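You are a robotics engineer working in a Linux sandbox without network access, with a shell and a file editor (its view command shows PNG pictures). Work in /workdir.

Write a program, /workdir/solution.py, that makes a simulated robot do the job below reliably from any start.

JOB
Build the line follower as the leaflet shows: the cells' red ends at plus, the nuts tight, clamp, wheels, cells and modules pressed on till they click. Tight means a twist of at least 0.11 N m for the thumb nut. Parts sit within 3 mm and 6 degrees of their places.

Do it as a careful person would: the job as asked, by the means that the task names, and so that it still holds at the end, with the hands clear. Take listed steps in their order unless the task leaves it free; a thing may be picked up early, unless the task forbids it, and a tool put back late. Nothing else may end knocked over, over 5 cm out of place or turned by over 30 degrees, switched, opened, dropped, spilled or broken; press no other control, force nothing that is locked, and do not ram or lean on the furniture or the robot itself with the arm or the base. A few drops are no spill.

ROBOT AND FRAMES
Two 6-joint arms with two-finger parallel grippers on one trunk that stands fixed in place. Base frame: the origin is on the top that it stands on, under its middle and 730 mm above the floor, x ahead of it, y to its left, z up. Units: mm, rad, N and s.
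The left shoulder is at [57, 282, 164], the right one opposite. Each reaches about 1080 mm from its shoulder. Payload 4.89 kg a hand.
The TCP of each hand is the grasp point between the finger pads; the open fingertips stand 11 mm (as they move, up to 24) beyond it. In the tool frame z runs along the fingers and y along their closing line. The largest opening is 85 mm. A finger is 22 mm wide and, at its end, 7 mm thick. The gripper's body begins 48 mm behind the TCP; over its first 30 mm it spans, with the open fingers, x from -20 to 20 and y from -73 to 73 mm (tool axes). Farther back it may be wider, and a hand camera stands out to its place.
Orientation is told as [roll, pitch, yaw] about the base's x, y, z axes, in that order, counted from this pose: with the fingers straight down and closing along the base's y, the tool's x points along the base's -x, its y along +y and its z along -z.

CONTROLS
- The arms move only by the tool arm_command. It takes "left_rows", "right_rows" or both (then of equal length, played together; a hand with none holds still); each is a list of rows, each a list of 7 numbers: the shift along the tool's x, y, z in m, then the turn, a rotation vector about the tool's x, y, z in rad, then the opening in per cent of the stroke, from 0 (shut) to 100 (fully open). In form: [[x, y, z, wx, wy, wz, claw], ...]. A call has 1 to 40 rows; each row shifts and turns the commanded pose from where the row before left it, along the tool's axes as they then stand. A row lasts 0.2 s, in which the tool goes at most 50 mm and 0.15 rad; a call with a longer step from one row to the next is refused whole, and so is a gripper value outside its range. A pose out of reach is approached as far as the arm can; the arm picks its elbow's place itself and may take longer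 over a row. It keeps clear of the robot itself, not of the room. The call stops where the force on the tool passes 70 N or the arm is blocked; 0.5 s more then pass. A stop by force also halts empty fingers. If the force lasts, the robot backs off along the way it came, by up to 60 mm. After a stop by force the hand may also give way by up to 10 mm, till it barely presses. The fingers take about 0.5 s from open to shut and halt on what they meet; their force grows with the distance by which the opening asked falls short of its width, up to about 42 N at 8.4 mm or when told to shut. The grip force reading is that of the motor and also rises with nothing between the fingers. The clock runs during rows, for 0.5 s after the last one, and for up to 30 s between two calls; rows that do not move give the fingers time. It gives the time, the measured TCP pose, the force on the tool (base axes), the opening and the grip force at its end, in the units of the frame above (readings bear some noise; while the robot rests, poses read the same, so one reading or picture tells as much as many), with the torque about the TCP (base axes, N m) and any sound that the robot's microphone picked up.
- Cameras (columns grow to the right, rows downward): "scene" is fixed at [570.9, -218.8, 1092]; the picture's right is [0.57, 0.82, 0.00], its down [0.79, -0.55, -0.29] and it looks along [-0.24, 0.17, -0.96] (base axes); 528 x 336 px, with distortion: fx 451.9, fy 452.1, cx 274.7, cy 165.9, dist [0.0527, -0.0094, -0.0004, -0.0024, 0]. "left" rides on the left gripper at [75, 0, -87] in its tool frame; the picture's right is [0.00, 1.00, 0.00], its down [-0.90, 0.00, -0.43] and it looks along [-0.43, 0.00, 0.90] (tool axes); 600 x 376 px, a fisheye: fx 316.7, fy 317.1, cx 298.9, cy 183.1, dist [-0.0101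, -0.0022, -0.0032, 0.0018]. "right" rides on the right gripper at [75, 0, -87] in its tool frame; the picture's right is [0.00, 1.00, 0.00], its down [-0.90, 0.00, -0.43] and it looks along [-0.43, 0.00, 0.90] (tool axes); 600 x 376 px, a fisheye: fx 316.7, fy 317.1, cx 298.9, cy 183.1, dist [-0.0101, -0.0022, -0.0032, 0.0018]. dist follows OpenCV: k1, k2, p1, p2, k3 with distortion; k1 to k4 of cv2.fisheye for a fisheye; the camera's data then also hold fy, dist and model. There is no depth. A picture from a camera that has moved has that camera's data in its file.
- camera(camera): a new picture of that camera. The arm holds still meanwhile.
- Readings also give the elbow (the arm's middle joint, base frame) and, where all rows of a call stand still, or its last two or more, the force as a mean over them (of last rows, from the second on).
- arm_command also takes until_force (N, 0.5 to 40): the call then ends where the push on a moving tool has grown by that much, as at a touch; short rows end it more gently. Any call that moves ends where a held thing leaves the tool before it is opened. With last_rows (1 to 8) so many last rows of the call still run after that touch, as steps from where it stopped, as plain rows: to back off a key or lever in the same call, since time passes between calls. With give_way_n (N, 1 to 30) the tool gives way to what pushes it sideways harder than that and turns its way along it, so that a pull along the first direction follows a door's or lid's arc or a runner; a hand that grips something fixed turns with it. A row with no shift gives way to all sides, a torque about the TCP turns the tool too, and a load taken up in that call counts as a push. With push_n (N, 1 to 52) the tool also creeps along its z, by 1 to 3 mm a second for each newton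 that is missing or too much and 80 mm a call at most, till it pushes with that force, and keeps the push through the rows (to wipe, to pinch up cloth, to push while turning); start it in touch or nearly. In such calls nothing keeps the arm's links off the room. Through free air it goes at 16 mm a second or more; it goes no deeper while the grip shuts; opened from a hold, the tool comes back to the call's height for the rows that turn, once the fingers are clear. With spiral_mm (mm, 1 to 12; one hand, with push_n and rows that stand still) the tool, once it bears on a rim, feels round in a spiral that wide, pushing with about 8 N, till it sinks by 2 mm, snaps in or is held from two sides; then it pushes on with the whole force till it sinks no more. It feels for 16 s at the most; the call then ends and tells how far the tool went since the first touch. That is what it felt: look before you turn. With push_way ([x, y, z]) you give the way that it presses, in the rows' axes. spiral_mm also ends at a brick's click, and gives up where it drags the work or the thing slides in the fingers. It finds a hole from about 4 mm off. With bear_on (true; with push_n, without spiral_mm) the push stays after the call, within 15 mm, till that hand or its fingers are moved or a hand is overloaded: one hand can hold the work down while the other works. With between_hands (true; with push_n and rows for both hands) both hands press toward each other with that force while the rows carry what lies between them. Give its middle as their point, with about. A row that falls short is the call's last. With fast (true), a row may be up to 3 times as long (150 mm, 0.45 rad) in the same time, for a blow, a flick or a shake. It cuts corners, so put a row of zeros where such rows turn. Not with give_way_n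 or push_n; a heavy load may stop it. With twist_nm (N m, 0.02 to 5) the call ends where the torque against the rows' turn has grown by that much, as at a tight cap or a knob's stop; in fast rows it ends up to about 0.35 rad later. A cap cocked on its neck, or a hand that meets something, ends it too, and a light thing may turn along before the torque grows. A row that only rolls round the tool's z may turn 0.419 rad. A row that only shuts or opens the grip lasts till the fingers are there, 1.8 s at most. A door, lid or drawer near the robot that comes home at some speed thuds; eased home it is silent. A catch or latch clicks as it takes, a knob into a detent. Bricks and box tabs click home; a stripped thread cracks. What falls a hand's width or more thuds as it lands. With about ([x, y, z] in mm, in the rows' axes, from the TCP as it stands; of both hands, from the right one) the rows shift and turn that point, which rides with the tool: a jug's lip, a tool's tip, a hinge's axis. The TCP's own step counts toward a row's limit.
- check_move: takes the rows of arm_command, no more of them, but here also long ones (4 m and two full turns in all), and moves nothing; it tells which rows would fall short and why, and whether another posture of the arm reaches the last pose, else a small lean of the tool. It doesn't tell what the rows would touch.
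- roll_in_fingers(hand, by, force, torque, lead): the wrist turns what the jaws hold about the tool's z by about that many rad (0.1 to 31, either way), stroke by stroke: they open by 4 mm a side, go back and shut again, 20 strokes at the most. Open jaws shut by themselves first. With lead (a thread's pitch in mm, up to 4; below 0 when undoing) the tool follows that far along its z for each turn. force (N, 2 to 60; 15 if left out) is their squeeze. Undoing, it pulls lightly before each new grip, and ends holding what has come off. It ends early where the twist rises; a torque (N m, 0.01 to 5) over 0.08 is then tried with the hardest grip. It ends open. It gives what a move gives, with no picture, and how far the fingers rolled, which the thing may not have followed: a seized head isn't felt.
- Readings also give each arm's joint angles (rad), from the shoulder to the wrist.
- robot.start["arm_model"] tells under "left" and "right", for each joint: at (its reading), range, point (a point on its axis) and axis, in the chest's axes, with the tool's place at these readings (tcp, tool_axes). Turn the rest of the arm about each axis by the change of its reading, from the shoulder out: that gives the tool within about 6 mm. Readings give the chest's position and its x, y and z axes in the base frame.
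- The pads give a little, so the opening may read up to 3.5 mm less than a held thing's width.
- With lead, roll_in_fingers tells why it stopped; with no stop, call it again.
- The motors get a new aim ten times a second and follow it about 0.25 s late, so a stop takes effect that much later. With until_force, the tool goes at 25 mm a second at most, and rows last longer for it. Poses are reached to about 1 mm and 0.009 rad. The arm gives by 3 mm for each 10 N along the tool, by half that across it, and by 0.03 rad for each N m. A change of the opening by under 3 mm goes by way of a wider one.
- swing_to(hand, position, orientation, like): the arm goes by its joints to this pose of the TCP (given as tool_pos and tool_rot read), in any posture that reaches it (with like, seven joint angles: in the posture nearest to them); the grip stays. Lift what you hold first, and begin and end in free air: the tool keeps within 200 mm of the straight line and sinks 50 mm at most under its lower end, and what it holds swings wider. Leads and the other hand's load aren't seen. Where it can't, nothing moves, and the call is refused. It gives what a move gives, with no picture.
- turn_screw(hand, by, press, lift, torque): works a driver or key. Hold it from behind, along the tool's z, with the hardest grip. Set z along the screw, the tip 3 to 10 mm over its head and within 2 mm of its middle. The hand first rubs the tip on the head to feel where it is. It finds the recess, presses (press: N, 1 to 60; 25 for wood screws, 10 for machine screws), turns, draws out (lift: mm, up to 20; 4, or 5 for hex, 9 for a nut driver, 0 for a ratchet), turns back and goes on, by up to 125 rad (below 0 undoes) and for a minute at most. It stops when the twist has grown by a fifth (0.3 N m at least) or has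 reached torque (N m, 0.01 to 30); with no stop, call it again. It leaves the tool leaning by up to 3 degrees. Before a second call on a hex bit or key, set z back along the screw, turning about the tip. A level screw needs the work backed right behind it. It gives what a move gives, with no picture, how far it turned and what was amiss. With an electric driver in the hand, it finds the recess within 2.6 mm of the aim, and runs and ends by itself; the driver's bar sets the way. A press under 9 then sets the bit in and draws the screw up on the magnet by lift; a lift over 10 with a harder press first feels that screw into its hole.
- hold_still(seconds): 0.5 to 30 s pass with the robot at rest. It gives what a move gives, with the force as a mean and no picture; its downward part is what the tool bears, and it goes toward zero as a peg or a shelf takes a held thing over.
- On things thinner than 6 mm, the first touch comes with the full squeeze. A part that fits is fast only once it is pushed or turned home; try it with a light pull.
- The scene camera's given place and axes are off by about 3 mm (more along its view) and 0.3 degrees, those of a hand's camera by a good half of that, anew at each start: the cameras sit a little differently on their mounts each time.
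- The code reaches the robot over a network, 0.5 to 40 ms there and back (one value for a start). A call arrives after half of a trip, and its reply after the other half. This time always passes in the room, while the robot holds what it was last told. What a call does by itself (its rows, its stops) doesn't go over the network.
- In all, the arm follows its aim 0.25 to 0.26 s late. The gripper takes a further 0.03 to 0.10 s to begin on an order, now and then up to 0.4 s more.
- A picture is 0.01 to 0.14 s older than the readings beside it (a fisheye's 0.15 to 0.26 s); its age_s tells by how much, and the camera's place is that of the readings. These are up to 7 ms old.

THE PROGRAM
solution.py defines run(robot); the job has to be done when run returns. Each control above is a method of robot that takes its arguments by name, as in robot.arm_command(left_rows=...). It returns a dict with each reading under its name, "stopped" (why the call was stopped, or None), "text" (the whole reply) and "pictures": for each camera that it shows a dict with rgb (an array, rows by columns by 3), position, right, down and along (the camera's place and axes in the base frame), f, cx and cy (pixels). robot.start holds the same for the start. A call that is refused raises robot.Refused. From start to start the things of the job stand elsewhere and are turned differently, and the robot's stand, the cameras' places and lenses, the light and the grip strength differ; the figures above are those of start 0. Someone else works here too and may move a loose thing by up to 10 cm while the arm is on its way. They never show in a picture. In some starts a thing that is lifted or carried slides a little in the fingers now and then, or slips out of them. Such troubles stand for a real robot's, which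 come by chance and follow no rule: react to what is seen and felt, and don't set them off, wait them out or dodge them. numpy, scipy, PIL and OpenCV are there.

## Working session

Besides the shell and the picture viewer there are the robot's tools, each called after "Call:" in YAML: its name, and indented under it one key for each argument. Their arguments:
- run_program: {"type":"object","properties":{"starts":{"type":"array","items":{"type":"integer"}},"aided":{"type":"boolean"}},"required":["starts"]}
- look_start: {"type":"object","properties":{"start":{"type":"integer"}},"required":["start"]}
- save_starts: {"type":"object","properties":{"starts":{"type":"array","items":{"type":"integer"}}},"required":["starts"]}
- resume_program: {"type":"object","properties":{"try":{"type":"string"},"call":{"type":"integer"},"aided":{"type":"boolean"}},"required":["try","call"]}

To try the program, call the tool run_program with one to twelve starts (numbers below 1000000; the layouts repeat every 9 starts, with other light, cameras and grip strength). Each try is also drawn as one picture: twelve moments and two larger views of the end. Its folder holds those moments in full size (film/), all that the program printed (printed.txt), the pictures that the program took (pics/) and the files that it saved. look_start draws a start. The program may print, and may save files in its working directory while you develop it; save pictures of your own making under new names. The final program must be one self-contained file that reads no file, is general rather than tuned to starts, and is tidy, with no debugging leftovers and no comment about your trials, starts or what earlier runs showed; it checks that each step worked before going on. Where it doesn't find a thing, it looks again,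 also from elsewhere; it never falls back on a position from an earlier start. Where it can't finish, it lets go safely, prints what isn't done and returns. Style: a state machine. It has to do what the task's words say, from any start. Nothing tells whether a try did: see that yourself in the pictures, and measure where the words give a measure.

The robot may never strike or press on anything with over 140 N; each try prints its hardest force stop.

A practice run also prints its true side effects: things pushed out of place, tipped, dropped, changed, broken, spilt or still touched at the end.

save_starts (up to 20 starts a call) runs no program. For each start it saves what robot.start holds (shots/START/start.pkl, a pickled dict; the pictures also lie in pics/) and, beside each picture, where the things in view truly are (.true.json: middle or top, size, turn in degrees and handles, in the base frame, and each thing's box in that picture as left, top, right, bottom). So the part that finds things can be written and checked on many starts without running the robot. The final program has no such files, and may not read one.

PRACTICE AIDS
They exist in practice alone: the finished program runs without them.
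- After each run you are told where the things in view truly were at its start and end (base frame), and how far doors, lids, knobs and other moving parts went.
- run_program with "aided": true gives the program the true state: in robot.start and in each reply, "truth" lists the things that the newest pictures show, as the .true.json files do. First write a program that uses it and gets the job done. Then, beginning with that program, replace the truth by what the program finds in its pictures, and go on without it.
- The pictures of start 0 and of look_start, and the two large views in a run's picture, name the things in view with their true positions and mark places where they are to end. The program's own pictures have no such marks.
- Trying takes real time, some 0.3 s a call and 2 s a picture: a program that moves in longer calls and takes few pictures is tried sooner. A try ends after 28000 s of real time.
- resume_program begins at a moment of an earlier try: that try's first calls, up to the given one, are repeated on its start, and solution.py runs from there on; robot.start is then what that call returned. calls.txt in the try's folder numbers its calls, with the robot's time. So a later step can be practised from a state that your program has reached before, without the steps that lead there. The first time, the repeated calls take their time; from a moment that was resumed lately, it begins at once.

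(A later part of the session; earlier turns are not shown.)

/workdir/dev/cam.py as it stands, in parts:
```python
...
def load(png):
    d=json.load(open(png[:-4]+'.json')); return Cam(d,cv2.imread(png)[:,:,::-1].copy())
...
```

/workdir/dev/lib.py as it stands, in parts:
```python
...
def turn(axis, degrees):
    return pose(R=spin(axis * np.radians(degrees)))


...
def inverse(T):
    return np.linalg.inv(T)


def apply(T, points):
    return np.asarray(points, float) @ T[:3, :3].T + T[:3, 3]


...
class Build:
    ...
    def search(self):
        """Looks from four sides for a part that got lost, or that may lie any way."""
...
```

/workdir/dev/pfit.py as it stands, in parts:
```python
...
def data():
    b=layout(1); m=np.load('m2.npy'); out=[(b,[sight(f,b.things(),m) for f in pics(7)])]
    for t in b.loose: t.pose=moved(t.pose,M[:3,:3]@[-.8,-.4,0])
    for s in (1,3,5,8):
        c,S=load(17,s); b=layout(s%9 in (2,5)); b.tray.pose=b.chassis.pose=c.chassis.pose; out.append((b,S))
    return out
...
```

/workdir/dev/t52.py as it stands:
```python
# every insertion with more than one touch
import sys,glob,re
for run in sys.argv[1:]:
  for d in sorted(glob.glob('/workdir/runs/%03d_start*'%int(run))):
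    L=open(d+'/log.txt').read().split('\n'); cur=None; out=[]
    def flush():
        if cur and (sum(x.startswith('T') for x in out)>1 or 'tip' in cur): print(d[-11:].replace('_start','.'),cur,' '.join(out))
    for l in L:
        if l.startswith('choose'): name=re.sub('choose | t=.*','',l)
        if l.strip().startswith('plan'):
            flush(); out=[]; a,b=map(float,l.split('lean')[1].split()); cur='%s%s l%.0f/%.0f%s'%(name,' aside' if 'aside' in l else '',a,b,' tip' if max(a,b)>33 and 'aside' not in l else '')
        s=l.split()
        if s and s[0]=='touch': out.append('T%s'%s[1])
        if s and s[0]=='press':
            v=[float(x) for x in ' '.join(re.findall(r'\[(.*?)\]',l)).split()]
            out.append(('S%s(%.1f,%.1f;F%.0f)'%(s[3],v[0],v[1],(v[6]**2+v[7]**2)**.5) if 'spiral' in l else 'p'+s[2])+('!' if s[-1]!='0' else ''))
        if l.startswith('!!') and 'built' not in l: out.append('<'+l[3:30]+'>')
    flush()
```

Call:
run_program:
  starts: [55,62,65,69,70,71,77,72]
  aided: true

```text
start 55: the program ran to its end; ended at 1468 s after 849 calls; force stops 0; side effects: none; picture: runs/036_start55/film.png
truly, at the start (base frame, mm): drive motor middle [203.0, -171.0, 20.0], turned 135.0 degrees; drive motor middle [482.0, 108.0, 20.0], turned 135.0 degrees; top deck middle [81.0, -209.0, 17.0], turned 45.0 degrees; deck pillar middle [173.0, -350.0, 27.0], turned 45.0 degrees; deck pillar middle [210.0, -313.0, 27.0], turned 45.0 degrees; deck pillar middle [247.0, -276.0, 27.0], turned 45.0 degrees; deck pillar middle [284.0, -240.0, 27.0], turned 45.0 degrees; motor clamp middle [468.0, 281.0, 14.0], turned 45.0 degrees; drive wheel middle [125.0, -100.0, 37.0], turned 135.0 degrees; drive wheel middle [411.0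, 186.0, 37.0], turned 135.0 degrees; robot cell middle [508.0, 242.0, 18.0], turned 45.0 degrees; robot cell middle [547.0, 203.0, 18.0], turned -135.0 degrees; line sensor middle [336.0, -187.0, 15.0], turned 45.0 degrees; thumb nut middle [562.0, 18.0, 16.0], turned 45.0 degrees; thumb nut middle [599.0, 54.0, 16.0], turned 45.0 degrees; thumb nut middle [636.0, 91.0, 16.0], turned 45.0 degrees
truly, at the end (base frame, mm): drive motor middle [279.0, -23.0, 39.0], turned 135.0 degrees; drive motor middle [335.0, 32.0, 39.0], turned 135.0 degrees; top deck middle [329.0, -17.0, 71.0], turned 45.0 degrees; deck pillar middle [357.0, -93.0, 46.0], turned 20.0 degrees; deck pillar middle [253.0, 11.0, 46.0], turned 67.0 degrees; motor clamp middle [308.0, 4.0, 56.0], turned 45.0 degrees; drive wheel middle [253.0, -21.0, 39.0], turned 135.0 degrees; drive wheel middle [334.0, 58.0, 39.0], turned 135.0 degrees; robot cell middle [344.0, -33.0, 39.0], turned 45.0 degrees; robot cell middle [366.0, -55.0, 39.0], turned 45.0 degrees; line sensor middle [398.0, -87.0, 34.0], turned 45.0 degrees; thumb nut middle [357.0, -94.0, 75.0], turned -1.0 degrees; thumb nut middle [253.0, 11.0, 75.0], turned 43.0 degrees; thumb nut middle [301.0, 59.0, 75.0], turned 32.0 degrees; thumb nut middle [405.0, -46.0, 75.0], turned 18.0 degrees; robot controller middle [329.0, -17.0, 79.0], turned 45.0 degrees
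grasp: the cell slipped out
carry: the pillar slipped out
carry: the pillar slipped out
carry: the thumb nut slipped out
carry: the controller slipped out
The line follower is built.

start 62: the program ran to its end; ended at 1422 s after 837 calls; force stops 0; side effects: none; picture: runs/036_start62/film.png
truly, at the start (base frame, mm): drive motor middle [203.0, -171.0, 20.0], turned 135.0 degrees; drive motor middle [482.0, 108.0, 20.0], turned 135.0 degrees; top deck middle [81.0, -209.0, 17.0], turned 45.0 degrees; deck pillar middle [173.0, -350.0, 27.0], turned 45.0 degrees; deck pillar middle [210.0, -313.0, 27.0], turned 45.0 degrees; deck pillar middle [247.0, -276.0, 27.0], turned 45.0 degrees; deck pillar middle [284.0, -240.0, 27.0], turned 45.0 degrees; motor clamp middle [468.0, 281.0, 14.0], turned 45.0 degrees; drive wheel middle [125.0, -100.0, 37.0], turned 135.0 degrees; drive wheel middle [411.0, 186.0, 37.0], turned 135.0 degrees; robot cell middle [508.0, 242.0, 18.0], turned 45.0 degrees; robot cell middle [547.0, 203.0, 18.0], turned -135.0 degrees; line sensor middle [336.0, -187.0, 15.0], turned 45.0 degrees; thumb nut middle [562.0, 18.0, 16.0], turned 45.0 degrees; thumb nut middle [599.0, 54.0, 16.0], turned 45.0 degrees; thumb nut middle [636.0, 91.0, 16.0], turned 45.0 degrees
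truly, at the end (base frame, mm): drive motor middle [279.0, -25.0, 39.0], turned 135.0 degrees; drive motor middle [335.0, 32.0, 39.0], turned 135.0 degrees; top deck middle [329.0, -18.0, 71.0], turned 45.0 degrees; deck pillar middle [405.0, -47.0, 46.0], turned 0.0 degrees; deck pillar middle [357.0, -95.0, 46.0], turned 4.0 degrees; motor clamp middle [308.0, 3.0, 56.0], turned 45.0 degrees; drive wheel middle [254.0, -23.0, 39.0], turned 134.0 degrees; drive wheel middle [333.0, 57.0, 39.0], turned 135.0 degrees; robot cell middle [344.0, -34.0, 40.0], turned 45.0 degrees; robot cell middle [366.0, -56.0, 39.0], turned 45.0 degrees; line sensor middle [398.0, -88.0, 34.0], turned 45.0 degrees; thumb nut middle [253.0, 10.0, 75.0], turned 42.0 degrees; thumb nut middle [357.0, -95.0, 75.0], turned 8.0 degrees; thumb nut middle [301.0, 58.0, 75.0], turned 36.0 degrees; thumb nut middle [405.0, -47.0, 75.0], turned 29.0 degrees; robot controller middle [329.0, -18.0, 79.0], turned 45.0 degrees
carry: the motor slipped out
carry: the motor slipped out
carry: the wheel slipped out
carry: the cell slipped out
carry: the pillar slipped out
The line follower is built.

start 65: the program ran to its end; ended at 1535 s after 870 calls; force stops 0; side effects: none; picture: runs/036_start65/film.png
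truly, at the start (base frame, mm): drive motor middle [274.0, -100.0, 20.0], turned 135.0 degrees; drive motor middle [553.0, 179.0, 20.0], turned 135.0 degrees; top deck middle [152.0, -138.0, 17.0], turned 45.0 degrees; deck pillar middle [244.0, -279.0, 27.0], turned 45.0 degrees; deck pillar middle [281.0, -243.0, 27.0], turned 45.0 degrees; deck pillar middle [317.0, -206.0, 27.0], turned 45.0 degrees; deck pillar middle [354.0, -169.0, 27.0], turned 45.0 degrees; motor clamp middle [539.0, 352.0, 14.0], turned 45.0 degrees; drive wheel middle [196.0, -30.0, 37.0], turned 135.0 degrees; drive wheel middle [482.0, 257.0, 37.0], turned 135.0 degrees; robot cell middle [578.0, 313.0, 18.0], turned 45.0 degrees; robot cell middle [617.0, 274.0, 18.0], turned -135.0 degrees; line sensor middle [407.0, -117.0, 15.0], turned 45.0 degrees; thumb nut middle [633.0, 88.0, 16.0], turned 45.0 degrees; thumb nut middle [670.0, 125.0, 16.0], turned 45.0 degrees; thumb nut middle [706.0, 162.0, 16.0], turned 45.0 degrees
truly, at the end (base frame, mm): drive motor middle [349.0, 47.0, 39.0], turned 135.0 degrees; drive motor middle [405.0, 103.0, 39.0], turned 135.0 degrees; top deck middle [399.0, 53.0, 71.0], turned 45.0 degrees; deck pillar middle [475.0, 25.0, 46.0], turned 70.0 degrees; deck pillar middle [427.0, -23.0, 46.0], turned 70.0 degrees; deck pillar middle [323.0, 81.0, 46.0], turned 10.0 degrees; deck pillar middle [370.0, 129.0, 46.0], turned 90.0 degrees; motor clamp middle [378.0, 74.0, 56.0], turned 45.0 degrees; drive wheel middle [323.0, 49.0, 39.0], turned 135.0 degrees; drive wheel middle [403.0, 129.0, 39.0], turned 135.0 degrees; robot cell middle [414.0, 38.0, 39.0], turned 45.0 degrees; robot cell middle [436.0, 16.0, 40.0], turned 45.0 degrees;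 line sensor middle [468.0, -16.0, 34.0], turned 45.0 degrees; thumb nut middle [475.0, 25.0, 75.0], turned 13.0 degrees; thumb nut middle [371.0, 130.0, 75.0], turned 95.0 degrees; thumb nut middle [322.0, 81.0, 75.0], turned 20.0 degrees
carry: the motor slipped out
carry: the cell slipped out
carry: the pillar slipped out
carry: the pillar slipped out
carry: the pillar slipped out
carry: the top deck slipped out
carry: the thumb nut slipped out
carry: the thumb nut slipped out
carry: the thumb nut slipped out
carry: the motor driver slipped out
The line follower is built.

start 69: the program ran to its end; ended at 1343 s after 751 calls; force stops 0; side effects: none; picture: runs/036_start69/film.png
truly, at the start (base frame, mm): drive motor middle [203.0, -171.0, 20.0], turned 135.0 degrees; drive motor middle [482.0, 108.0, 20.0], turned 135.0 degrees; top deck middle [81.0, -209.0, 17.0], turned 45.0 degrees; deck pillar middle [173.0, -350.0, 27.0], turned 45.0 degrees; deck pillar middle [210.0, -313.0, 27.0], turned 45.0 degrees; deck pillar middle [247.0, -276.0, 27.0], turned 45.0 degrees; deck pillar middle [284.0, -240.0, 27.0], turned 45.0 degrees; motor clamp middle [468.0, 281.0, 14.0], turned 45.0 degrees; drive wheel middle [125.0, -100.0, 37.0], turned 135.0 degrees; drive wheel middle [411.0, 186.0, 37.0], turned 135.0 degrees; robot cell middle [508.0, 242.0, 18.0], turned 45.0 degrees; robot cell middle [547.0, 203.0, 18.0], turned -135.0 degrees; line sensor middle [336.0, -187.0, 15.0], turned 45.0 degrees; thumb nut middle [562.0, 18.0, 16.0], turned 45.0 degrees; thumb nut middle [599.0, 54.0, 16.0], turned 45.0 degrees; thumb nut middle [636.0, 91.0, 16.0], turned 45.0 degrees
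truly, at the end (base frame, mm): drive motor middle [279.0, -24.0, 39.0], turned 135.0 degrees; drive motor middle [334.0, 32.0, 39.0], turned 136.0 degrees; top deck middle [328.0, -17.0, 71.0], turned 45.0 degrees; deck pillar middle [405.0, -46.0, 46.0], turned 116.0 degrees; deck pillar middle [357.0, -94.0, 46.0], turned 110.0 degrees; motor clamp middle [307.0, 3.0, 56.0], turned 45.0 degrees; drive wheel middle [253.0, -23.0, 39.0], turned 135.0 degrees; drive wheel middle [332.0, 58.0, 39.0], turned 136.0 degrees; robot cell middle [344.0, -33.0, 39.0], turned 46.0 degrees; robot cell middle [366.0, -55.0, 40.0], turned 45.0 degrees; line sensor middle [398.0, -86.0, 34.0], turned 46.0 degrees; thumb nut middle [252.0, 10.0, 75.0], turned 44.0 degrees; thumb nut middle [357.0, -94.0, 75.0], turned -2.0 degrees; thumb nut middle [405.0, -45.0, 75.0], turned 16.0 degrees; thumb nut middle [300.0, 58.0, 75.0], turned 29.0 degrees; robot controller middle [328.0, -17.0, 79.0], turned 46.0 degrees
carry: the pillar slipped out
carry: the pillar slipped out
carry: the pillar slipped out
carry: the controller slipped out
The line follower is built.

start 70: the program ran to its end; ended at 1432 s after 821 calls; force stops 0; side effects: none; picture: runs/036_start70/film.png
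truly, at the start (base frame, mm): drive motor middle [203.0, -171.0, 20.0], turned 135.0 degrees; drive motor middle [482.0, 108.0, 20.0], turned 135.0 degrees; top deck middle [81.0, -209.0, 17.0], turned 45.0 degrees; deck pillar middle [173.0, -350.0, 27.0], turned 45.0 degrees; deck pillar middle [210.0, -313.0, 27.0], turned 45.0 degrees; deck pillar middle [247.0, -276.0, 27.0], turned 45.0 degrees; deck pillar middle [284.0, -240.0, 27.0], turned 45.0 degrees; motor clamp middle [468.0, 281.0, 14.0], turned 45.0 degrees; drive wheel middle [125.0, -100.0, 37.0], turned 135.0 degrees; drive wheel middle [411.0, 186.0, 37.0], turned 135.0 degrees; robot cell middle [508.0, 242.0, 18.0], turned 45.0 degrees; robot cell middle [547.0, 203.0, 18.0], turned -135.0 degrees; line sensor middle [336.0, -187.0, 15.0], turned 45.0 degrees; thumb nut middle [562.0, 18.0, 16.0], turned 45.0 degrees; thumb nut middle [599.0, 54.0, 16.0], turned 45.0 degrees; thumb nut middle [636.0, 91.0, 16.0], turned 45.0 degrees
truly, at the end (base frame, mm): drive motor middle [278.0, -23.0, 39.0], turned 135.0 degrees; drive motor middle [334.0, 32.0, 39.0], turned 135.0 degrees; top deck middle [328.0, -17.0, 71.0], turned 45.0 degrees; deck pillar middle [404.0, -45.0, 46.0], turned 68.0 degrees; deck pillar middle [357.0, -93.0, 46.0], turned 23.0 degrees; motor clamp middle [307.0, 4.0, 56.0], turned 45.0 degrees; drive wheel middle [253.0, -22.0, 39.0], turned 135.0 degrees; drive wheel middle [333.0, 58.0, 39.0], turned 135.0 degrees; robot cell middle [344.0, -33.0, 40.0], turned 45.0 degrees; robot cell middle [366.0, -55.0, 39.0], turned 45.0 degrees; line sensor middle [397.0, -87.0, 34.0], turned 45.0 degrees; thumb nut middle [356.0, -94.0, 75.0], turned 6.0 degrees; thumb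 nut middle [300.0, 59.0, 75.0], turned 103.0 degrees; thumb nut middle [405.0, -46.0, 75.0], turned 16.0 degrees; thumb nut middle [252.0, 11.0, 75.0], turned 42.0 degrees; robot controller middle [328.0, -17.0, 79.0], turned 45.0 degrees
carry: the cell slipped out
carry: the cell slipped out
carry: the cell slipped out
carry: the pillar slipped out
carry: the top deck slipped out
carry: the thumb nut slipped out
carry: the sonar slipped out
carry: the controller slipped out
The line follower is built.

start 71: the program ran to its end; ended at 1154 s after 604 calls; force stops 0; side effects: none; picture: runs/036_start71/film.png
truly, at the start (base frame, mm): drive motor middle [203.0, -171.0, 20.0], turned 135.0 degrees; drive motor middle [482.0, 108.0, 20.0], turned 135.0 degrees; top deck middle [81.0, -209.0, 17.0], turned 45.0 degrees; deck pillar middle [173.0, -350.0, 27.0], turned 45.0 degrees; deck pillar middle [210.0, -313.0, 27.0], turned 45.0 degrees; deck pillar middle [247.0, -276.0, 27.0], turned 45.0 degrees; deck pillar middle [284.0, -240.0, 27.0], turned 45.0 degrees; motor clamp middle [468.0, 281.0, 14.0], turned 45.0 degrees; drive wheel middle [125.0, -100.0, 37.0], turned 135.0 degrees; drive wheel middle [411.0, 186.0, 37.0], turned 135.0 degrees; robot cell middle [508.0, 242.0, 18.0], turned 45.0 degrees; robot cell middle [547.0, 203.0, 18.0], turned -135.0 degrees; line sensor middle [336.0, -187.0, 15.0], turned 45.0 degrees; thumb nut middle [562.0, 18.0, 16.0], turned 45.0 degrees; thumb nut middle [599.0, 54.0, 16.0], turned 45.0 degrees; thumb nut middle [636.0, 91.0, 16.0], turned 45.0 degrees
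truly, at the end (base frame, mm): drive motor middle [279.0, -24.0, 39.0], turned 135.0 degrees; drive motor middle [336.0, 32.0, 39.0], turned 135.0 degrees; top deck middle [82.0, -208.0, 17.0], turned 45.0 degrees; deck pillar middle [390.0, -62.0, 34.0], turned -49.0 degrees; deck pillar middle [357.0, -93.0, 46.0], turned 28.0 degrees; deck pillar middle [300.0, 59.0, 46.0], turned -157.0 degrees; deck pillar middle [252.0, 11.0, 46.0], turned 73.0 degrees; motor clamp middle [308.0, 4.0, 57.0], turned 46.0 degrees; drive wheel middle [254.0, -22.0, 38.0], turned 71.0 degrees; drive wheel middle [334.0, 58.0, 38.0], turned -90.0 degrees; robot cell middle [344.0, -33.0, 39.0], turned 45.0 degrees; robot cell middle [366.0, -55.0, 40.0], turned 45.0 degrees; line sensor middle [398.0, -87.0, 34.0], turned 45.0 degrees; thumb nut middle [562.0, 18.0, 16.0], turned 45.0 degrees; thumb nut middle [599.0, 55.0, 16.0], turned 45.0 degrees; thumb nut middle [636.0, 91.0, 16.0], turned 45.0 degrees
carry: the arm did not get there
carry: the wheel slipped out
carry: the wheel slipped out
insert: the wheel does not go into its place
carry: the wheel slipped out
carry: the cell slipped out
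carry: the pillar slipped out
choose: there is no way to take the pillar 4
choose: there is no way to take the pillar 4
choose: there is no way to take the pillar 4
choose: there is no way to take the pillar 4
choose: there is no way to take the pillar 4
choose: there is no way to take the pillar 4
choose: there is no way to take the pillar 4
choose: there is no way to take the pillar 4
Not done: pillar 4, top deck, thumb nut 1, thumb nut 2, thumb nut 3, thumb nut 4, sonar, motor driver, controller

start 77: the program ran to its end; ended at 1214 s after 718 calls; force stops 0; side effects: none; picture: runs/036_start77/film.png
truly, at the start (base frame, mm): drive motor middle [274.0, -100.0, 20.0], turned 135.0 degrees; drive motor middle [553.0, 179.0, 20.0], turned 135.0 degrees; top deck middle [152.0, -138.0, 17.0], turned 45.0 degrees; deck pillar middle [244.0, -279.0, 27.0], turned 45.0 degrees; deck pillar middle [281.0, -243.0, 27.0], turned 45.0 degrees; deck pillar middle [317.0, -206.0, 27.0], turned 45.0 degrees; deck pillar middle [354.0, -169.0, 27.0], turned 45.0 degrees; motor clamp middle [539.0, 352.0, 14.0], turned 45.0 degrees; drive wheel middle [196.0, -30.0, 37.0], turned 135.0 degrees; drive wheel middle [482.0, 257.0, 37.0], turned 135.0 degrees; robot cell middle [578.0, 313.0, 18.0], turned 45.0 degrees; robot cell middle [617.0, 274.0, 18.0], turned -135.0 degrees; line sensor middle [407.0, -117.0, 15.0], turned 45.0 degrees; thumb nut middle [633.0, 88.0, 16.0], turned 45.0 degrees; thumb nut middle [670.0, 125.0, 16.0], turned 45.0 degrees; thumb nut middle [706.0, 162.0, 16.0], turned 45.0 degrees
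truly, at the end (base frame, mm): drive motor middle [349.0, 46.0, 39.0], turned 135.0 degrees; drive motor middle [405.0, 103.0, 39.0], turned 135.0 degrees; top deck middle [398.0, 53.0, 71.0], turned 45.0 degrees; deck pillar middle [475.0, 25.0, 46.0], turned 68.0 degrees; deck pillar middle [427.0, -24.0, 46.0], turned 69.0 degrees; deck pillar middle [370.0, 129.0, 46.0], turned 41.0 degrees; motor clamp middle [377.0, 74.0, 56.0], turned 45.0 degrees; drive wheel middle [323.0, 48.0, 39.0], turned 135.0 degrees; drive wheel middle [403.0, 128.0, 39.0], turned 135.0 degrees; robot cell middle [414.0, 38.0, 39.0], turned 45.0 degrees; robot cell middle [436.0, 16.0, 40.0], turned 45.0 degrees; line sensor middle [468.0, -16.0, 34.0], turned 46.0 degrees; thumb nut middle [322.0, 81.0, 75.0], turned 76.0 degrees; thumb nut middle [370.0, 129.0, 75.0], turned 27.0 degrees; thumb nut middle [475.0, 25.0, 75.0], turned -1.0 degrees; thumb nut middle [427.0, -23.0, 75.0], turned -105.0 degrees
carry: the cell slipped out
carry: the thumb nut slipped out
The line follower is built.

start 72: the program ran to its end; ended at 1331 s after 788 calls; force stops 0; side effects: none; picture: runs/036_start72/film.png
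truly, at the start (base frame, mm): drive motor middle [203.0, -171.0, 20.0], turned 135.0 degrees; drive motor middle [482.0, 108.0, 20.0], turned 135.0 degrees; top deck middle [81.0, -209.0, 17.0], turned 45.0 degrees; deck pillar middle [173.0, -350.0, 27.0], turned 45.0 degrees; deck pillar middle [210.0, -313.0, 27.0], turned 45.0 degrees; deck pillar middle [247.0, -276.0, 27.0], turned 45.0 degrees; deck pillar middle [284.0, -240.0, 27.0], turned 45.0 degrees; motor clamp middle [468.0, 281.0, 14.0], turned 45.0 degrees; drive wheel middle [125.0, -100.0, 37.0], turned 135.0 degrees; drive wheel middle [411.0, 186.0, 37.0], turned 135.0 degrees; robot cell middle [508.0, 242.0, 18.0], turned 45.0 degrees; robot cell middle [547.0, 203.0, 18.0], turned -135.0 degrees; line sensor middle [336.0, -187.0, 15.0], turned 45.0 degrees; thumb nut middle [562.0, 18.0, 16.0], turned 45.0 degrees; thumb nut middle [599.0, 54.0, 16.0], turned 45.0 degrees; thumb nut middle [636.0, 91.0, 16.0], turned 45.0 degrees
truly, at the end (base frame, mm): drive motor middle [280.0, -24.0, 39.0], turned 135.0 degrees; drive motor middle [335.0, 32.0, 39.0], turned 135.0 degrees; top deck middle [329.0, -18.0, 71.0], turned 45.0 degrees; deck pillar middle [405.0, -45.0, 46.0], turned 67.0 degrees; deck pillar middle [357.0, -94.0, 46.0], turned 40.0 degrees; motor clamp middle [308.0, 4.0, 56.0], turned 45.0 degrees; drive wheel middle [254.0, -22.0, 39.0], turned 135.0 degrees; drive wheel middle [334.0, 58.0, 39.0], turned 135.0 degrees; robot cell middle [345.0, -33.0, 39.0], turned 45.0 degrees; robot cell middle [367.0, -55.0, 39.0], turned 45.0 degrees; line sensor middle [398.0, -87.0, 34.0], turned 45.0 degrees; thumb nut middle [253.0, 11.0, 75.0], turned 98.0 degrees; thumb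 nut middle [358.0, -94.0, 75.0], turned 31.0 degrees; thumb nut middle [406.0, -46.0, 75.0], turned 23.0 degrees; thumb nut middle [301.0, 59.0, 75.0], turned 23.0 degrees; robot controller middle [329.0, -18.0, 79.0], turned 45.0 degrees
carry: the thumb nut slipped out
carry: the sonar slipped out
The line follower is built.
```

```bash
cd /workdir/dev; export OMP_NUM_THREADS=1; python t52.py 036 2>&1 | cut -c1-220 | tail -30; grep -h "plan aside" ../runs/036_*/log.txt | cut -c1-120; grep -v "hunt\|seeds" ../runs/036_start71/log.txt | awk '/first wheel/,/line sensor/' | grep -v "imprint\|chassis" | cut -c1-150 | head -70
```

```text
036.55 line sensor l0/0 T6.5 p6.2 T-0.6 p-0.6!
036.55 controller l45/45 tip T9.0 p-0.0!
036.62 second motor l0/0 T5.9 p5.3 T0.2 p-0.3
036.62 pillar 4 l45/45 tip T-0.2 p-0.4
036.65 pillar 2 l55/35 tip T0.3 p0.2
036.65 thumb nut 3 l0/0 T5.5 p5.5 T5.4 p5.3
036.69 pillar 1 l45/45 tip T0.4 p0.2
036.71 first wheel l55/35 tip T12.6 p10.4 p10.1 T11.8 p10.7 p10.1 T12.9 p11.5 p11.1 T11.6 p10.0 p9.3 <insert: the wheel does not > T3.0 p2.1
036.71 first wheel l50/45 tip T8.3 p0.2!
036.71 second wheel l40/50 tip T0.5 p-1.5!
036.72 second motor l0/0 T6.2 p6.2 T1.6 p-0.3
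036.72 top deck l20/20 T9.4 p8.1 p8.1 T-0.2 p-0.6
  plan aside controller(314.9 -253.8 19.8 | 180 0 169) w 58 lean 40 50
  plan aside pillar(84.9 -287.5 16.1 | -1 -90 34) w 13.6 lean 0 0
  plan aside sonar(310.6 -367.6 16.6 | 90 -0 115) w 43.6 lean 45 45
choose first wheel t=142 real=148 call=97 pic=26
  plan seat wheel(17.3 -159.2 36.5 | -0 3 -0) w 55.6 lean 3 0
  hover wheel(17.4 -159.2 36.5 | 0 2 0) s1.00 p0.91 e0.76 g15956
  shut 55.9 [0.5 -0.1 0.3 -0.1 0.0 -0.3]
     call 107 arm_command ['heard: pop']
     move failed 107 [1.4 -5.1 -11.1 -2.1 -0.7 -0.4] None [-10.2 10.8 30.6] [0.8 0.1 2.3 137.0 88.0 0.6]
!! carry: the arm did not get there
recover first wheel t=158 real=163 call=107 pic=28
put_back first wheel t=158 real=163 call=107 pic=28
     move failed 108 [0.3 3.1 11.7 1.7 0.7 0.3] None [0.5 -0.3 4.7] [1.0 -0.2 2.5 131.8 91.1 10.3]
!! carry: the wheel slipped out
recover first wheel t=160 real=169 call=108 pic=28
search first wheel t=166 real=175 call=113 pic=29
  found wheel(51.0 -161.8 37.0 | -0 3 -76)
choose first wheel t=184 real=203 call=121 pic=33
  plan seat wheel(51.0 -161.8 36.5 | -0 3 -76) w 55.6 lean 7 10
  hover wheel(51.2 -162.1 36.5 | -0 3 -77) s1.00 p0.95 e0.80 g18534
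  shut 55.6 [0.1 0.4 1.0 -0.2 0.1 -0.1]
     call 130 arm_command ['stopped in row 8 (right hand): the held thing left the tool; the commanded pose is now the measured one']
     move failed 130 [45.1 18.2 -31.8 1.9 -3.4 41.3] stopped in row 8 (right hand): the held thing left the tool; the commanded pose is now the measur
!! carry: the wheel slipped out
recover first wheel t=215 real=227 call=130 pic=35
search first wheel t=220 real=231 call=135 pic=36
  found wheel(89.1 -190.1 18.7 | -99 90 -144)
choose first wheel t=239 real=253 call=143 pic=40
  plan seat wheel(89.1 -190.1 17.6 | -54 90 -144) w 55.6 lean 55 35
  hover wheel(88.9 -190.0 17.6 | -3 90 -93) s1.00 p0.95 e0.91 g20204
  shut 55.8 [-0.4 0.5 1.0 0.1 -0.3 -0.3]
  in hand [0.0 0.0 0.0 0.0 0.0 0.0]
   true slide [2.3 0.3 1.3] tilt 0 58
    touch 12.6 [-12.6 0.2 0.3 -0.2 0.2 -0.2] [-1.6 0.1 2.9] 0
    press 10 10.4 [-10.4 -0.3 0.4 -0.2 0.2 -0.1] [-11.0 1.1 5.4] 0
    press 10 10.1 [-10.1 -0.2 0.8 -0.2 0.1 -0.1] [-9.1 0.1 5.2] 0
  in hand [0.0 0.0 0.0 0.0 0.0 0.0]
   true slide [1.7 -0.1 1.5] tilt 0 58
    touch 11.8 [-11.8 0.4 0.3 -0.2 0.0 -0.4] [-0.7 0.1 0.4] 0
    press 10 10.7 [-10.7 0.4 0.7 -0.2 0.0 -0.4] [-9.4 1.1 4.3] 0
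    press 10 10.1 [-10.1 0.7 1.3 -0.2 0.0 -0.4] [-8.3 -0.8 4.8] 0
  in hand [0.0 0.0 0.0 0.0 0.0 0.0]
   true slide [1.7 0.4 1.3] tilt 0 57
    touch 12.9 [-12.9 0.3 0.8 -0.2 0.2 0.2] [-2.8 0.3 4.2] 0
    press 10 11.5 [-11.5 0.0 1.6 -0.2 0.2 0.2] [-9.3 -0.1 3.3] 0
    press 10 11.1 [-11.1 0.0 2.1 -0.2 0.2 0.2] [-8.0 -0.4 3.9] 0
  in hand [0.0 0.0 0.0 0.0 0.0 0.0]
   true slide [2.5 0.2 1.0] tilt 0 56
    touch 11.6 [-11.6 -0.5 0.1 -0.1 0.0 -0.4] [-1.8 -0.1 0.6] 0
    press 10 10.0 [-10.0 -0.2 1.4 -0.1 0.2 -0.4] [-8.8 0.2 4.0] 0
    press 10 9.3 [-9.3 0.0 2.2 -0.1 0.2 -0.4] [-8.5 0.4 4.3] 0
!! insert: the wheel does not go into its place
recover first wheel t=319 real=348 call=194 pic=46
put_back first wheel t=319 real=348 call=194 pic=46
  in hand [0.0 0.0 0.0 0.0 0.0 0.0]
   true slide [1.7 0.1 1.2] tilt 0 34
    touch 3.0 [-0.7 -2.7 3.0 -0.6 0.3 -0.1] [0.6 -0.2 -0.1] 0
    press 5 2.1 [-0.3 -3.1 2.1 -0.9 0.2 -0.1] [-1.3 1.0 4.8] 0
search first wheel t=338 real=370 call=207 pic=47
  found wheel(339.5 -253.3 18.6 | 131 90 -167)
choose first wheel t=357 real=391 call=215 pic=51
  plan seat wheel(339.5 -253.3 17.6 | -94 90 -167) w 55.6 lean 50 45
  hover wheel(339.1 -253.1 17.6 | -11 90 -85) s1.00 p0.96 e0.91 g21283
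  shut 55.7 [0.1 0.2 -0.6 0.2 0.2 0.0]
  in hand [0.0 0.0 0.0 0.0 0.0 0.0]
   true slide [0.1 0.2 0.6] tilt 0 90
    touch 8.3 [-8.3 0.0 -0.9 -0.1 -0.0 0.2] [-0.6 -0.4 -0.2] 0
    press 10 0.2 [-0.2 0.2 0.3 -0.0 0.1 -0.1] [-7.8 -0.1 1.2] 1
  inspect [-2.6 0.8 -0.2 -0.0 -0.1 4.2] s1.00 p0.90 e0.45 g17172
choose second wheel t=396 real=421 call=233 pic=55
  plan seat wheel(422.5 -159.3 36.5 | 180 3 180) w 55.6 lean 3 0
  hover wheel(423.2 -159.4 36.5 | 180 3 180) s1.00 p0.99 e0.90 g17844
  shut 56.2 [-0.7 -0.0 0.0 -0.1 -0.1 0.3]
```

```bash
cd /workdir; export OMP_NUM_THREADS=1; grep -n "pop" runs/*/log.txt | cut -c1-200; grep -ho "heard: [^']*" runs/*/log.txt | sort | uniq -c; ls -la runs/036_*/data.pkl runs/034_start53/data.pkl; cd dev; python - <<'E'
import pickle,numpy as np,glob
from lib import *
Mi=inverse(turn(Z,45))
np.set_printoptions(precision=2,suppress=True,linewidth=200)
D=pickle.load(open('/workdir/runs/036_start71/data.pkl','rb'))
last=None
for k,tr in D['TR']:
    if k<18 or k>75: continue
    s=' | '.join('%s %s t%s'%(t['name'][-5:] if 'name' in t else t.get('kind'),apply(Mi,t['centre']),t.get('tilt')) for t in tr if any(w in str(t.get('name',t.get('kind'))) for w in ('motor',)) )
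    if s!=last: print(k,D['S'][k]['state'],D['S'][k]['seat'],s)
    last=s
print(tr[0])
E
```

```text
runs/034_start53/log.txt:276:     call 500 arm_command ['heard: pop']
runs/036_start71/log.txt:62:     call 107 arm_command ['heard: pop']
      2 heard: pop
      8 heard: snap
-rw-r--r-- 1 agent agent 43297372 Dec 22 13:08 runs/036_start55/data.pkl
-rw-r--r-- 1 agent agent 41525479 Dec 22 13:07 runs/036_start62/data.pkl
-rw-r--r-- 1 agent agent 52451225 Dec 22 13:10 runs/036_start65/data.pkl
-rw-r--r-- 1 agent agent 41694499 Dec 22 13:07 runs/036_start69/data.pkl
-rw-r--r-- 1 agent agent 47771691 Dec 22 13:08 runs/036_start70/data.pkl
-rw-r--r-- 1 agent agent 44679967 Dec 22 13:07 runs/036_start71/data.pkl
-rw-r--r-- 1 agent agent 37270848 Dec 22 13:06 runs/036_start72/data.pkl
-rw-r--r-- 1 agent agent 35393865 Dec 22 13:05 runs/036_start77/data.pkl
18 approach second motor motor [ 181.02 -214.96   39.  ] t90 | motor [ 417.19 -264.46   20.  ] t90 | clamp [ 529.62 -132.23   14.  ] t0
20 carry second motor motor [ 181.02 -214.96   39.  ] t90 | motor [ 260.22 -216.37   60.  ] t90 | clamp [ 529.62 -132.23   14.  ] t0
21 inspect second motor motor [ 181.02 -214.96   39.  ] t90 | motor [ 258.8  -214.96   39.  ] t90 | clamp [ 529.62 -132.23   14.  ] t0
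23 shut clamp motor [ 181.02 -214.96   39.  ] t90 | motor [ 258.8  -214.96   39.  ] t90 | clamp [ 529.62 -132.23   14.  ] t1
24 carry clamp motor [ 181.02 -214.96   39.  ] t90 | motor [ 258.8  -214.96   39.  ] t90 | clamp [ 219.91 -215.67   80.  ] t1
25 inspect clamp motor [ 181.02 -214.96   39.  ] t90 | motor [ 258.8  -214.96   39.  ] t90 | clamp [ 219.91 -215.67   56.  ] t0
28 recover first wheel motor [ 180.31 -215.67   39.  ] t90 | motor [ 258.09 -214.25   39.  ] t90 | clamp [ 219.2  -214.96   57.  ] t0
43 carry first wheel motor [ 182.43 -214.96   39.  ] t90 | motor [ 259.51 -214.25   39.  ] t90 | clamp [ 220.62 -214.96   57.  ] t0
44 carry first wheel motor [ 181.73 -214.25   39.  ] t90 | motor [ 260.22 -214.96   39.  ] t90 | clamp [ 220.62 -214.96   57.  ] t0
45 carry first wheel motor [ 182.43 -213.55   39.  ] t90 | motor [ 260.22 -214.96   39.  ] t90 | clamp [ 220.62 -214.96   57.  ] t0
54 inspect first wheel motor [ 181.73 -214.25   39.  ] t95 | motor [ 260.22 -214.96   39.  ] t90 | clamp [ 220.62 -214.96   57.  ] t0
65 inspect second wheel motor [ 180.31 -214.25   39.  ] t95 | motor [ 259.51 -214.25   39.  ] t96 | clamp [ 219.91 -215.67   57.  ] t0
74 inspect cell 1 motor [ 180.31 -214.25   39.  ] t95 | motor [ 259.51 -214.25   39.  ] t96 | clamp [ 220.62 -214.96   57.  ] t0
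{'name': 'drive motor', 'centre': [279.0, -24.0, 39.0], 'size': [61.0, 22.0, 34.0], 'yaw': 135.0, 'tilt': 95, 'foot_top_z': [27.0, 52.0]}ls: cannot access 'runs/034_start53/data.pkl': No such file or directory
```

```bash
cd /workdir; grep -v "hunt\|seeds" runs/034_start53/log.txt | grep -B14 -A10 "heard: pop" | cut -c1-170; sed -n 104,120p runs/036_start71/calls.txt; cd dev; python - <<'E'
import pickle,numpy as np,glob,cv2
from lib import *
Mi=inverse(turn(Z,45))
np.set_printoptions(precision=1,suppress=True,linewidth=200)
D=pickle.load(open('/workdir/runs/036_start71/data.pkl','rb'))
for k,tr in D['TR']:
    if 25<=k<=30: print(k,D['S'][k]['state'],apply(Mi,D['S'][k]['tool'][:3,3]),[(apply(Mi,t['centre']),t['tilt']) for t in tr if 'wheel' in t['name']])
ims=[cv2.imdecode(D['S'][k]['pic']['rgb'],1)[:,:,::-1] for k in (25,27,28,54,65,74)]
cv2.imwrite('/workdir/v/m.png',np.vstack([np.hstack(ims[:3]),np.hstack(ims[3:])]))
E
```

```text
  inspect [-0.0 0.2 -0.0 -0.0 0.0 0.0] s1.00 p0.96 e0.82 g3215
choose thumb nut 3 t=869 real=1117 call=475 pic=88
  plan seat thumb nut(464.5 -385.4 16.0 | -0 -0 -0) w 22.4 lean 0 0
  hover thumb nut(462.5 -384.8 16.0 | -0 -0 -0) s1.00 p0.98 e0.84 g3437
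  shut 22.3 [0.2 -0.2 1.3 0.1 0.0 -0.0]
  DROP thumb nut 13 18 [33.2 80.4 96.8]
     move failed 482 [-0.7 2.0 -2.0 0.1 -0.3 -0.5] the held thing left the tool [-0.2 -0.3 -0.5] [0.8 0.2 1.9 122.5 89.9 -19.3]
!! carry: the thumb nut slipped out
recover thumb nut 3 t=886 real=1133 call=482 pic=90
search thumb nut 3 t=891 real=1138 call=487 pic=91
  found thumb nut(272.4 -189.9 72.6 | 0 -0 -156)
choose thumb nut 3 t=908 real=1192 call=495 pic=95
  plan seat thumb nut(272.4 -189.9 72.6 | -0 0 1) w 22.4 lean 0 0
  hover thumb nut(272.1 -189.3 72.6 | -0 -0 1) s1.00 p0.97 e0.56 g427
     call 500 arm_command ['heard: pop']
  shut 0.0 [1.2 -1.1 5.0 -0.1 -0.3 -0.1]
!! grasp: the thumb nut is not between the fingers
recover thumb nut 3 t=951 real=1215 call=501 pic=96
search thumb nut 3 t=956 real=1220 call=506 pic=97
  found thumb nut(275.4 -148.8 17.1 | -180 0 84)
choose thumb nut 3 t=974 real=1284 call=514 pic=101
  plan aside thumb nut(275.4 -148.8 15.8 | -180 -0 -119) w 22.4 lean 20 20
  hover thumb nut(275.2 -148.4 15.8 | -180 -0 -119) s1.00 p0.94 e0.76 g2930
  shut 22.0 [-0.2 -0.3 -0.2 -0.3 -0.1 -0.3]
  imprint 0.13 0.13
104 133.6 s arm_command
105 135.1 s arm_command
106 136.6 s arm_command
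107 138.2 s arm_command
108 139.7 s arm_command
109 140.7 s arm_command
110 142.4 s arm_command
111 142.4 s camera
112 146.1 s arm_command
113 146.1 s camera
114 148.0 s arm_command
115 150.1 s arm_command
116 151.2 s arm_command
117 152.3 s arm_command
118 153.4 s arm_command
119 153.4 s camera
120 154.8 s arm_command
25 inspect [ 220.5 -216.8  134.4] [(array([  17.7, -159.1,   37. ]), 87), (array([ 422.1, -159.1,   37. ]), 87)]
26 approach [  15.9 -160.2  106.8] [(array([  17.7, -159.1,   37. ]), 87), (array([ 422.1, -159.1,   37. ]), 87)]
27 shut [  15.5 -159.3   52.2] [(array([  17.7, -159.1,   37. ]), 87), (array([ 422.1, -159.1,   37. ]), 87)]
28 recover [  -6.6 -162.3  168.7] [(array([  51.6, -161.9,   37. ]), 87), (array([ 422.1, -159.1,   37. ]), 87)]
29 search [  30.5 -144.6  170.3] [(array([  51.6, -161.9,   37. ]), 87), (array([ 422.1, -159.1,   37. ]), 87)]
30 search [ -10.1 -128.9  167.1] [(array([  51.6, -161.9,   37. ]), 87), (array([ 422.1, -159.1,   37. ]), 87)]
```

View /workdir/v/m.png

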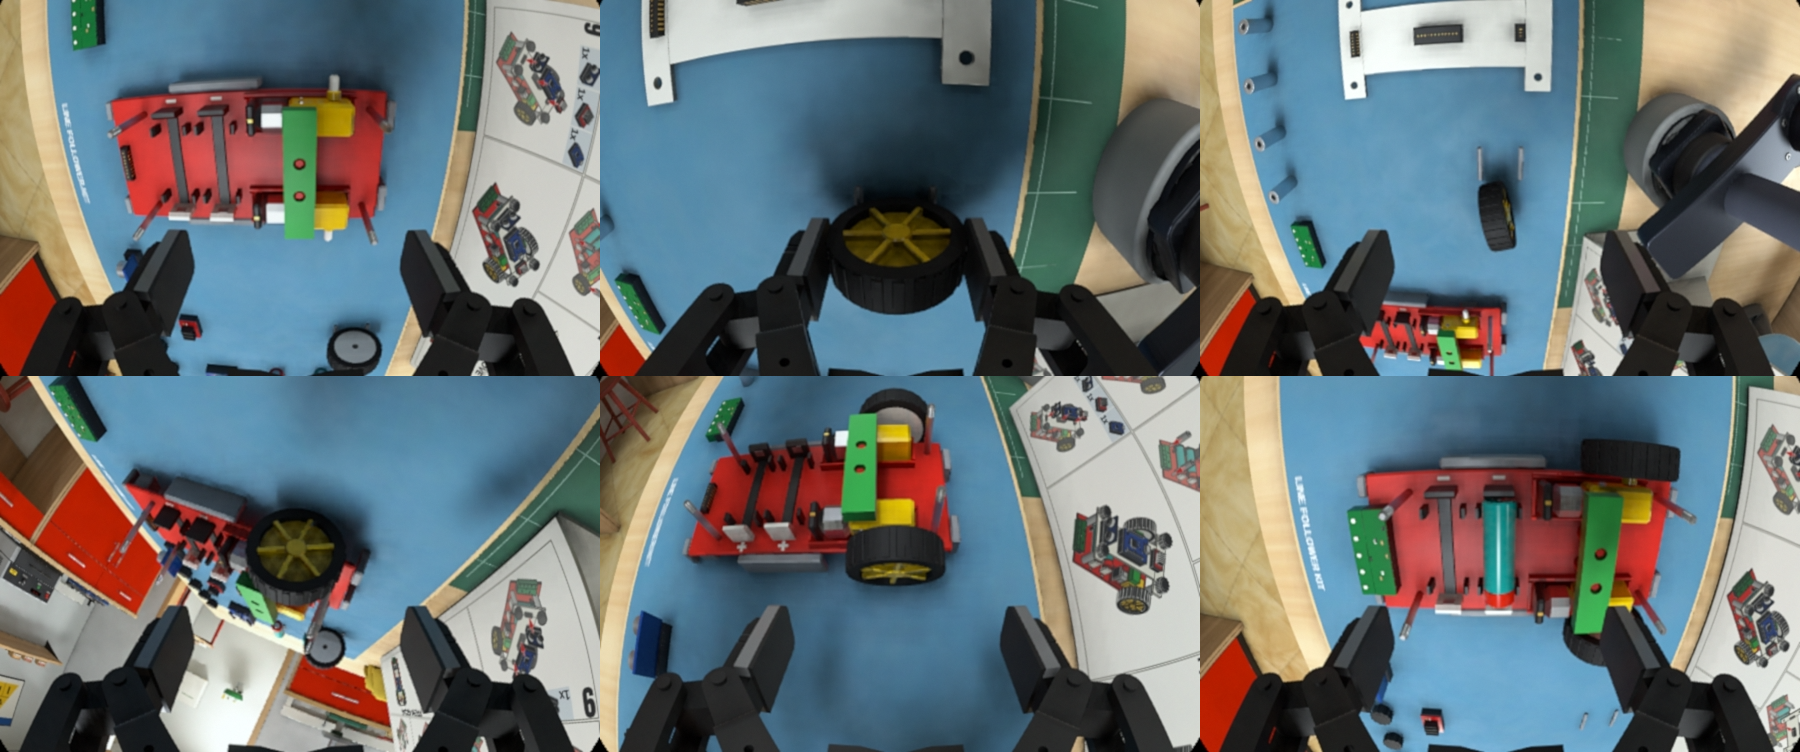

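```bash
cd /workdir/dev; export OMP_NUM_THREADS=1; python - <<'E'
import pickle,numpy as np,glob,re
n=0
for f in sorted(glob.glob('/workdir/runs/0*_start*/data.pkl')):
    try: D=pickle.load(open(f,'rb'))
    except Exception as e: continue
    if not isinstance(D,dict) or not D.get('TR'): continue
    z=[t['centre'][2] for k,tr in D['TR'] for t in tr if 'clamp' in t['name']]
    m=[t.get('tilt') for k,tr in D['TR'][-12:] for t in tr if t['name']=='drive motor']
    n+=1
    if z and (z[-1]!=56 or any(abs(x-90)>1 for x in m if x is not None)): print(f[14:26],z[-1],set(m))
print(n)
for f in sorted(glob.glob('/workdir/runs/0[123]*_start*/log.txt')):
    seat=''
    for l in open(f):
        if l.startswith('choose'): seat=re.sub('choose | t=.*\n','',l)
        if 'in hand' in l:
            v=np.array(re.search(r'\[(.*?)\]',l).group(1).split(),float)
            if len(v)==6 and (np.abs(v[:3]).max()>3 or np.abs(v[3:]).max()>5): print(f[14:26],seat,v)
E
grep -A8 -B3 "did not get" ../runs/018_start1/log.txt | cut -c1-170
```

```text
018_start1/d 57.0 {90, 95}
019_start2/d 58.0 {96, 34, 20}
019_start3/d 61.0 {104, 95}
020_start4/d 56.0 {92}
020_start5/d 56.0 {92}
021_start6/d 56.0 {92}
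021_start7/d 56.0 {92}
021_start8/d 56.0 {92}
021_start9/d 56.0 {92}
024_start10/ 65.0 {90, 91}
024_start11/ 56.0 {92}
024_start12/ 57.0 {96}
024_start13/ 14.0 {90}
024_start14/ 56.0 {92}
024_start15/ 56.0 {90, 92}
024_start16/ 56.0 {92}
024_start17/ 56.0 {92}
024_start18/ 56.0 {92}
024_start19/ 56.0 {92}
024_start20/ 56.0 {92}
024_start21/ 56.0 {92}
025_start33/ 56.0 {92}
030_start34/ 56.0 {92}
030_start35/ 56.0 {92}
030_start37/ 56.0 {92}
031_start51/ 56.0 {92}
031_start52/ 56.0 {92}
034_start54/ 56.0 {92}
034_start55/ 56.0 {92}
034_start58/ 56.0 {92}
034_start62/ 56.0 {92}
036_start55/ 56.0 {92}
036_start62/ 56.0 {92}
036_start65/ 56.0 {92}
036_start69/ 56.0 {92}
036_start70/ 56.0 {92}
036_start71/ 57.0 {96, 95}
036_start72/ 56.0 {92}
036_start77/ 56.0 {92}
39
019_start2/l first motor [ 0.1 -0.2  1.9 -0.1 -5.6  0.3]
019_start2/l second wheel [ 0.7 -0.2  0.4 -0.  -5.3  0. ]
019_start3/l second motor [ 6.5  0.2 -4.4  0.1 -2.7 -0.1]
019_start3/l second wheel [ 0.2  0.2 -1.   0.  -5.6  0.2]
019_start3/l second wheel [ 0.8  0.5 -1.2 -0.  -7.2  0.1]
020_start4/l first motor [ 5.7  0.2 -3.8  0.1 -2.1 -0.1]
020_start4/l second motor [-0.7  0.1  2.2  0.  -5.3 -0. ]
020_start4/l pillar 2 [-3.1  0.   0.6  0.   0.5  0. ]
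020_start5/l first motor [ 0.3 -0.1  1.  -0.1 -5.4  0.1]
020_start5/l second motor [ 0.7 -0.1  1.3  0.1 -5.3 -0.2]
021_start6/l pillar 3 [-6.6  0.   5.1  0.  -9.4  0. ]
021_start6/l pillar 3 [1.7 0.  1.5 0.  7.3 0. ]
021_start6/l pillar 3 [ 1.2  0.  -4.4  0.  -4.8  0. ]
021_start6/l pillar 3 [0.6 0.  1.8 0.  5.5 0. ]
021_start6/l pillar 3 [ 3.   0.  -3.9  0.   1.4  0. ]
021_start6/l pillar 3 [ -2.9   0.   -1.5   0.  -11.1   0. ]
021_start6/l pillar 3 [-2.3  0.   4.2  0.   1.4  0. ]
021_start6/l pillar 3 [ 4.1  0.  -1.   0.   9.   0. ]
021_start6/l thumb nut 2 [ 0.6  0.  -3.4  0.   8.3  0. ]
021_start6/l thumb nut 2 [ -3.7   0.    5.7   0.  -45.5   0. ]
021_start7/l pillar 4 [-3.7  0.   4.3  0.  -2.1  0. ]
021_start8/l pillar 4 [-6.   0.   4.8  0.  -6.4  0. ]
021_start8/l pillar 4 [-3.2  0.   4.3  0.  -0.4  0. ]
021_start8/l pillar 4 [-1.4  0.   3.5  0.   2.8  0. ]
021_start9/l controller [-0.2  0.   7.6  0.   0.5  0. ]
025_start26/ second wheel [ 0.3  0.   4.   0.  -3.3  0. ]
030_start41/ pillar 1 [-0.5  0.   3.5  0.   0.   0. ]
036_start55/ motor driver [ 0.   0.  15.2  0.   0.   0. ]
036_start77/ pillar 4 [-1.   0.   5.9  0.   0.   0. ]
  plan seat wheel(423.7 -159.6 37.0 | -180 2 -180) w 55.6 lean 2 1
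  hover wheel(423.7 -159.5 36.9 | 180 3 180) s1.00 p0.98 e0.94 g17694
  shut 55.7 [0.6 -0.3 -0.5 -0.2 0.2 0.2]
!! carry: the arm did not get there
recover second wheel t=204 real=241 call=131 pic=28
give_up second wheel t=204 real=241 call=131 pic=28
!! Not done: second wheel, line sensor, cell 1, cell 2, pillar 1, pillar 2, pillar 3, pillar 4, top deck, thumb nut 1, thumb nut 2, thumb nut 3, thumb nut 4, sonar, motor
```

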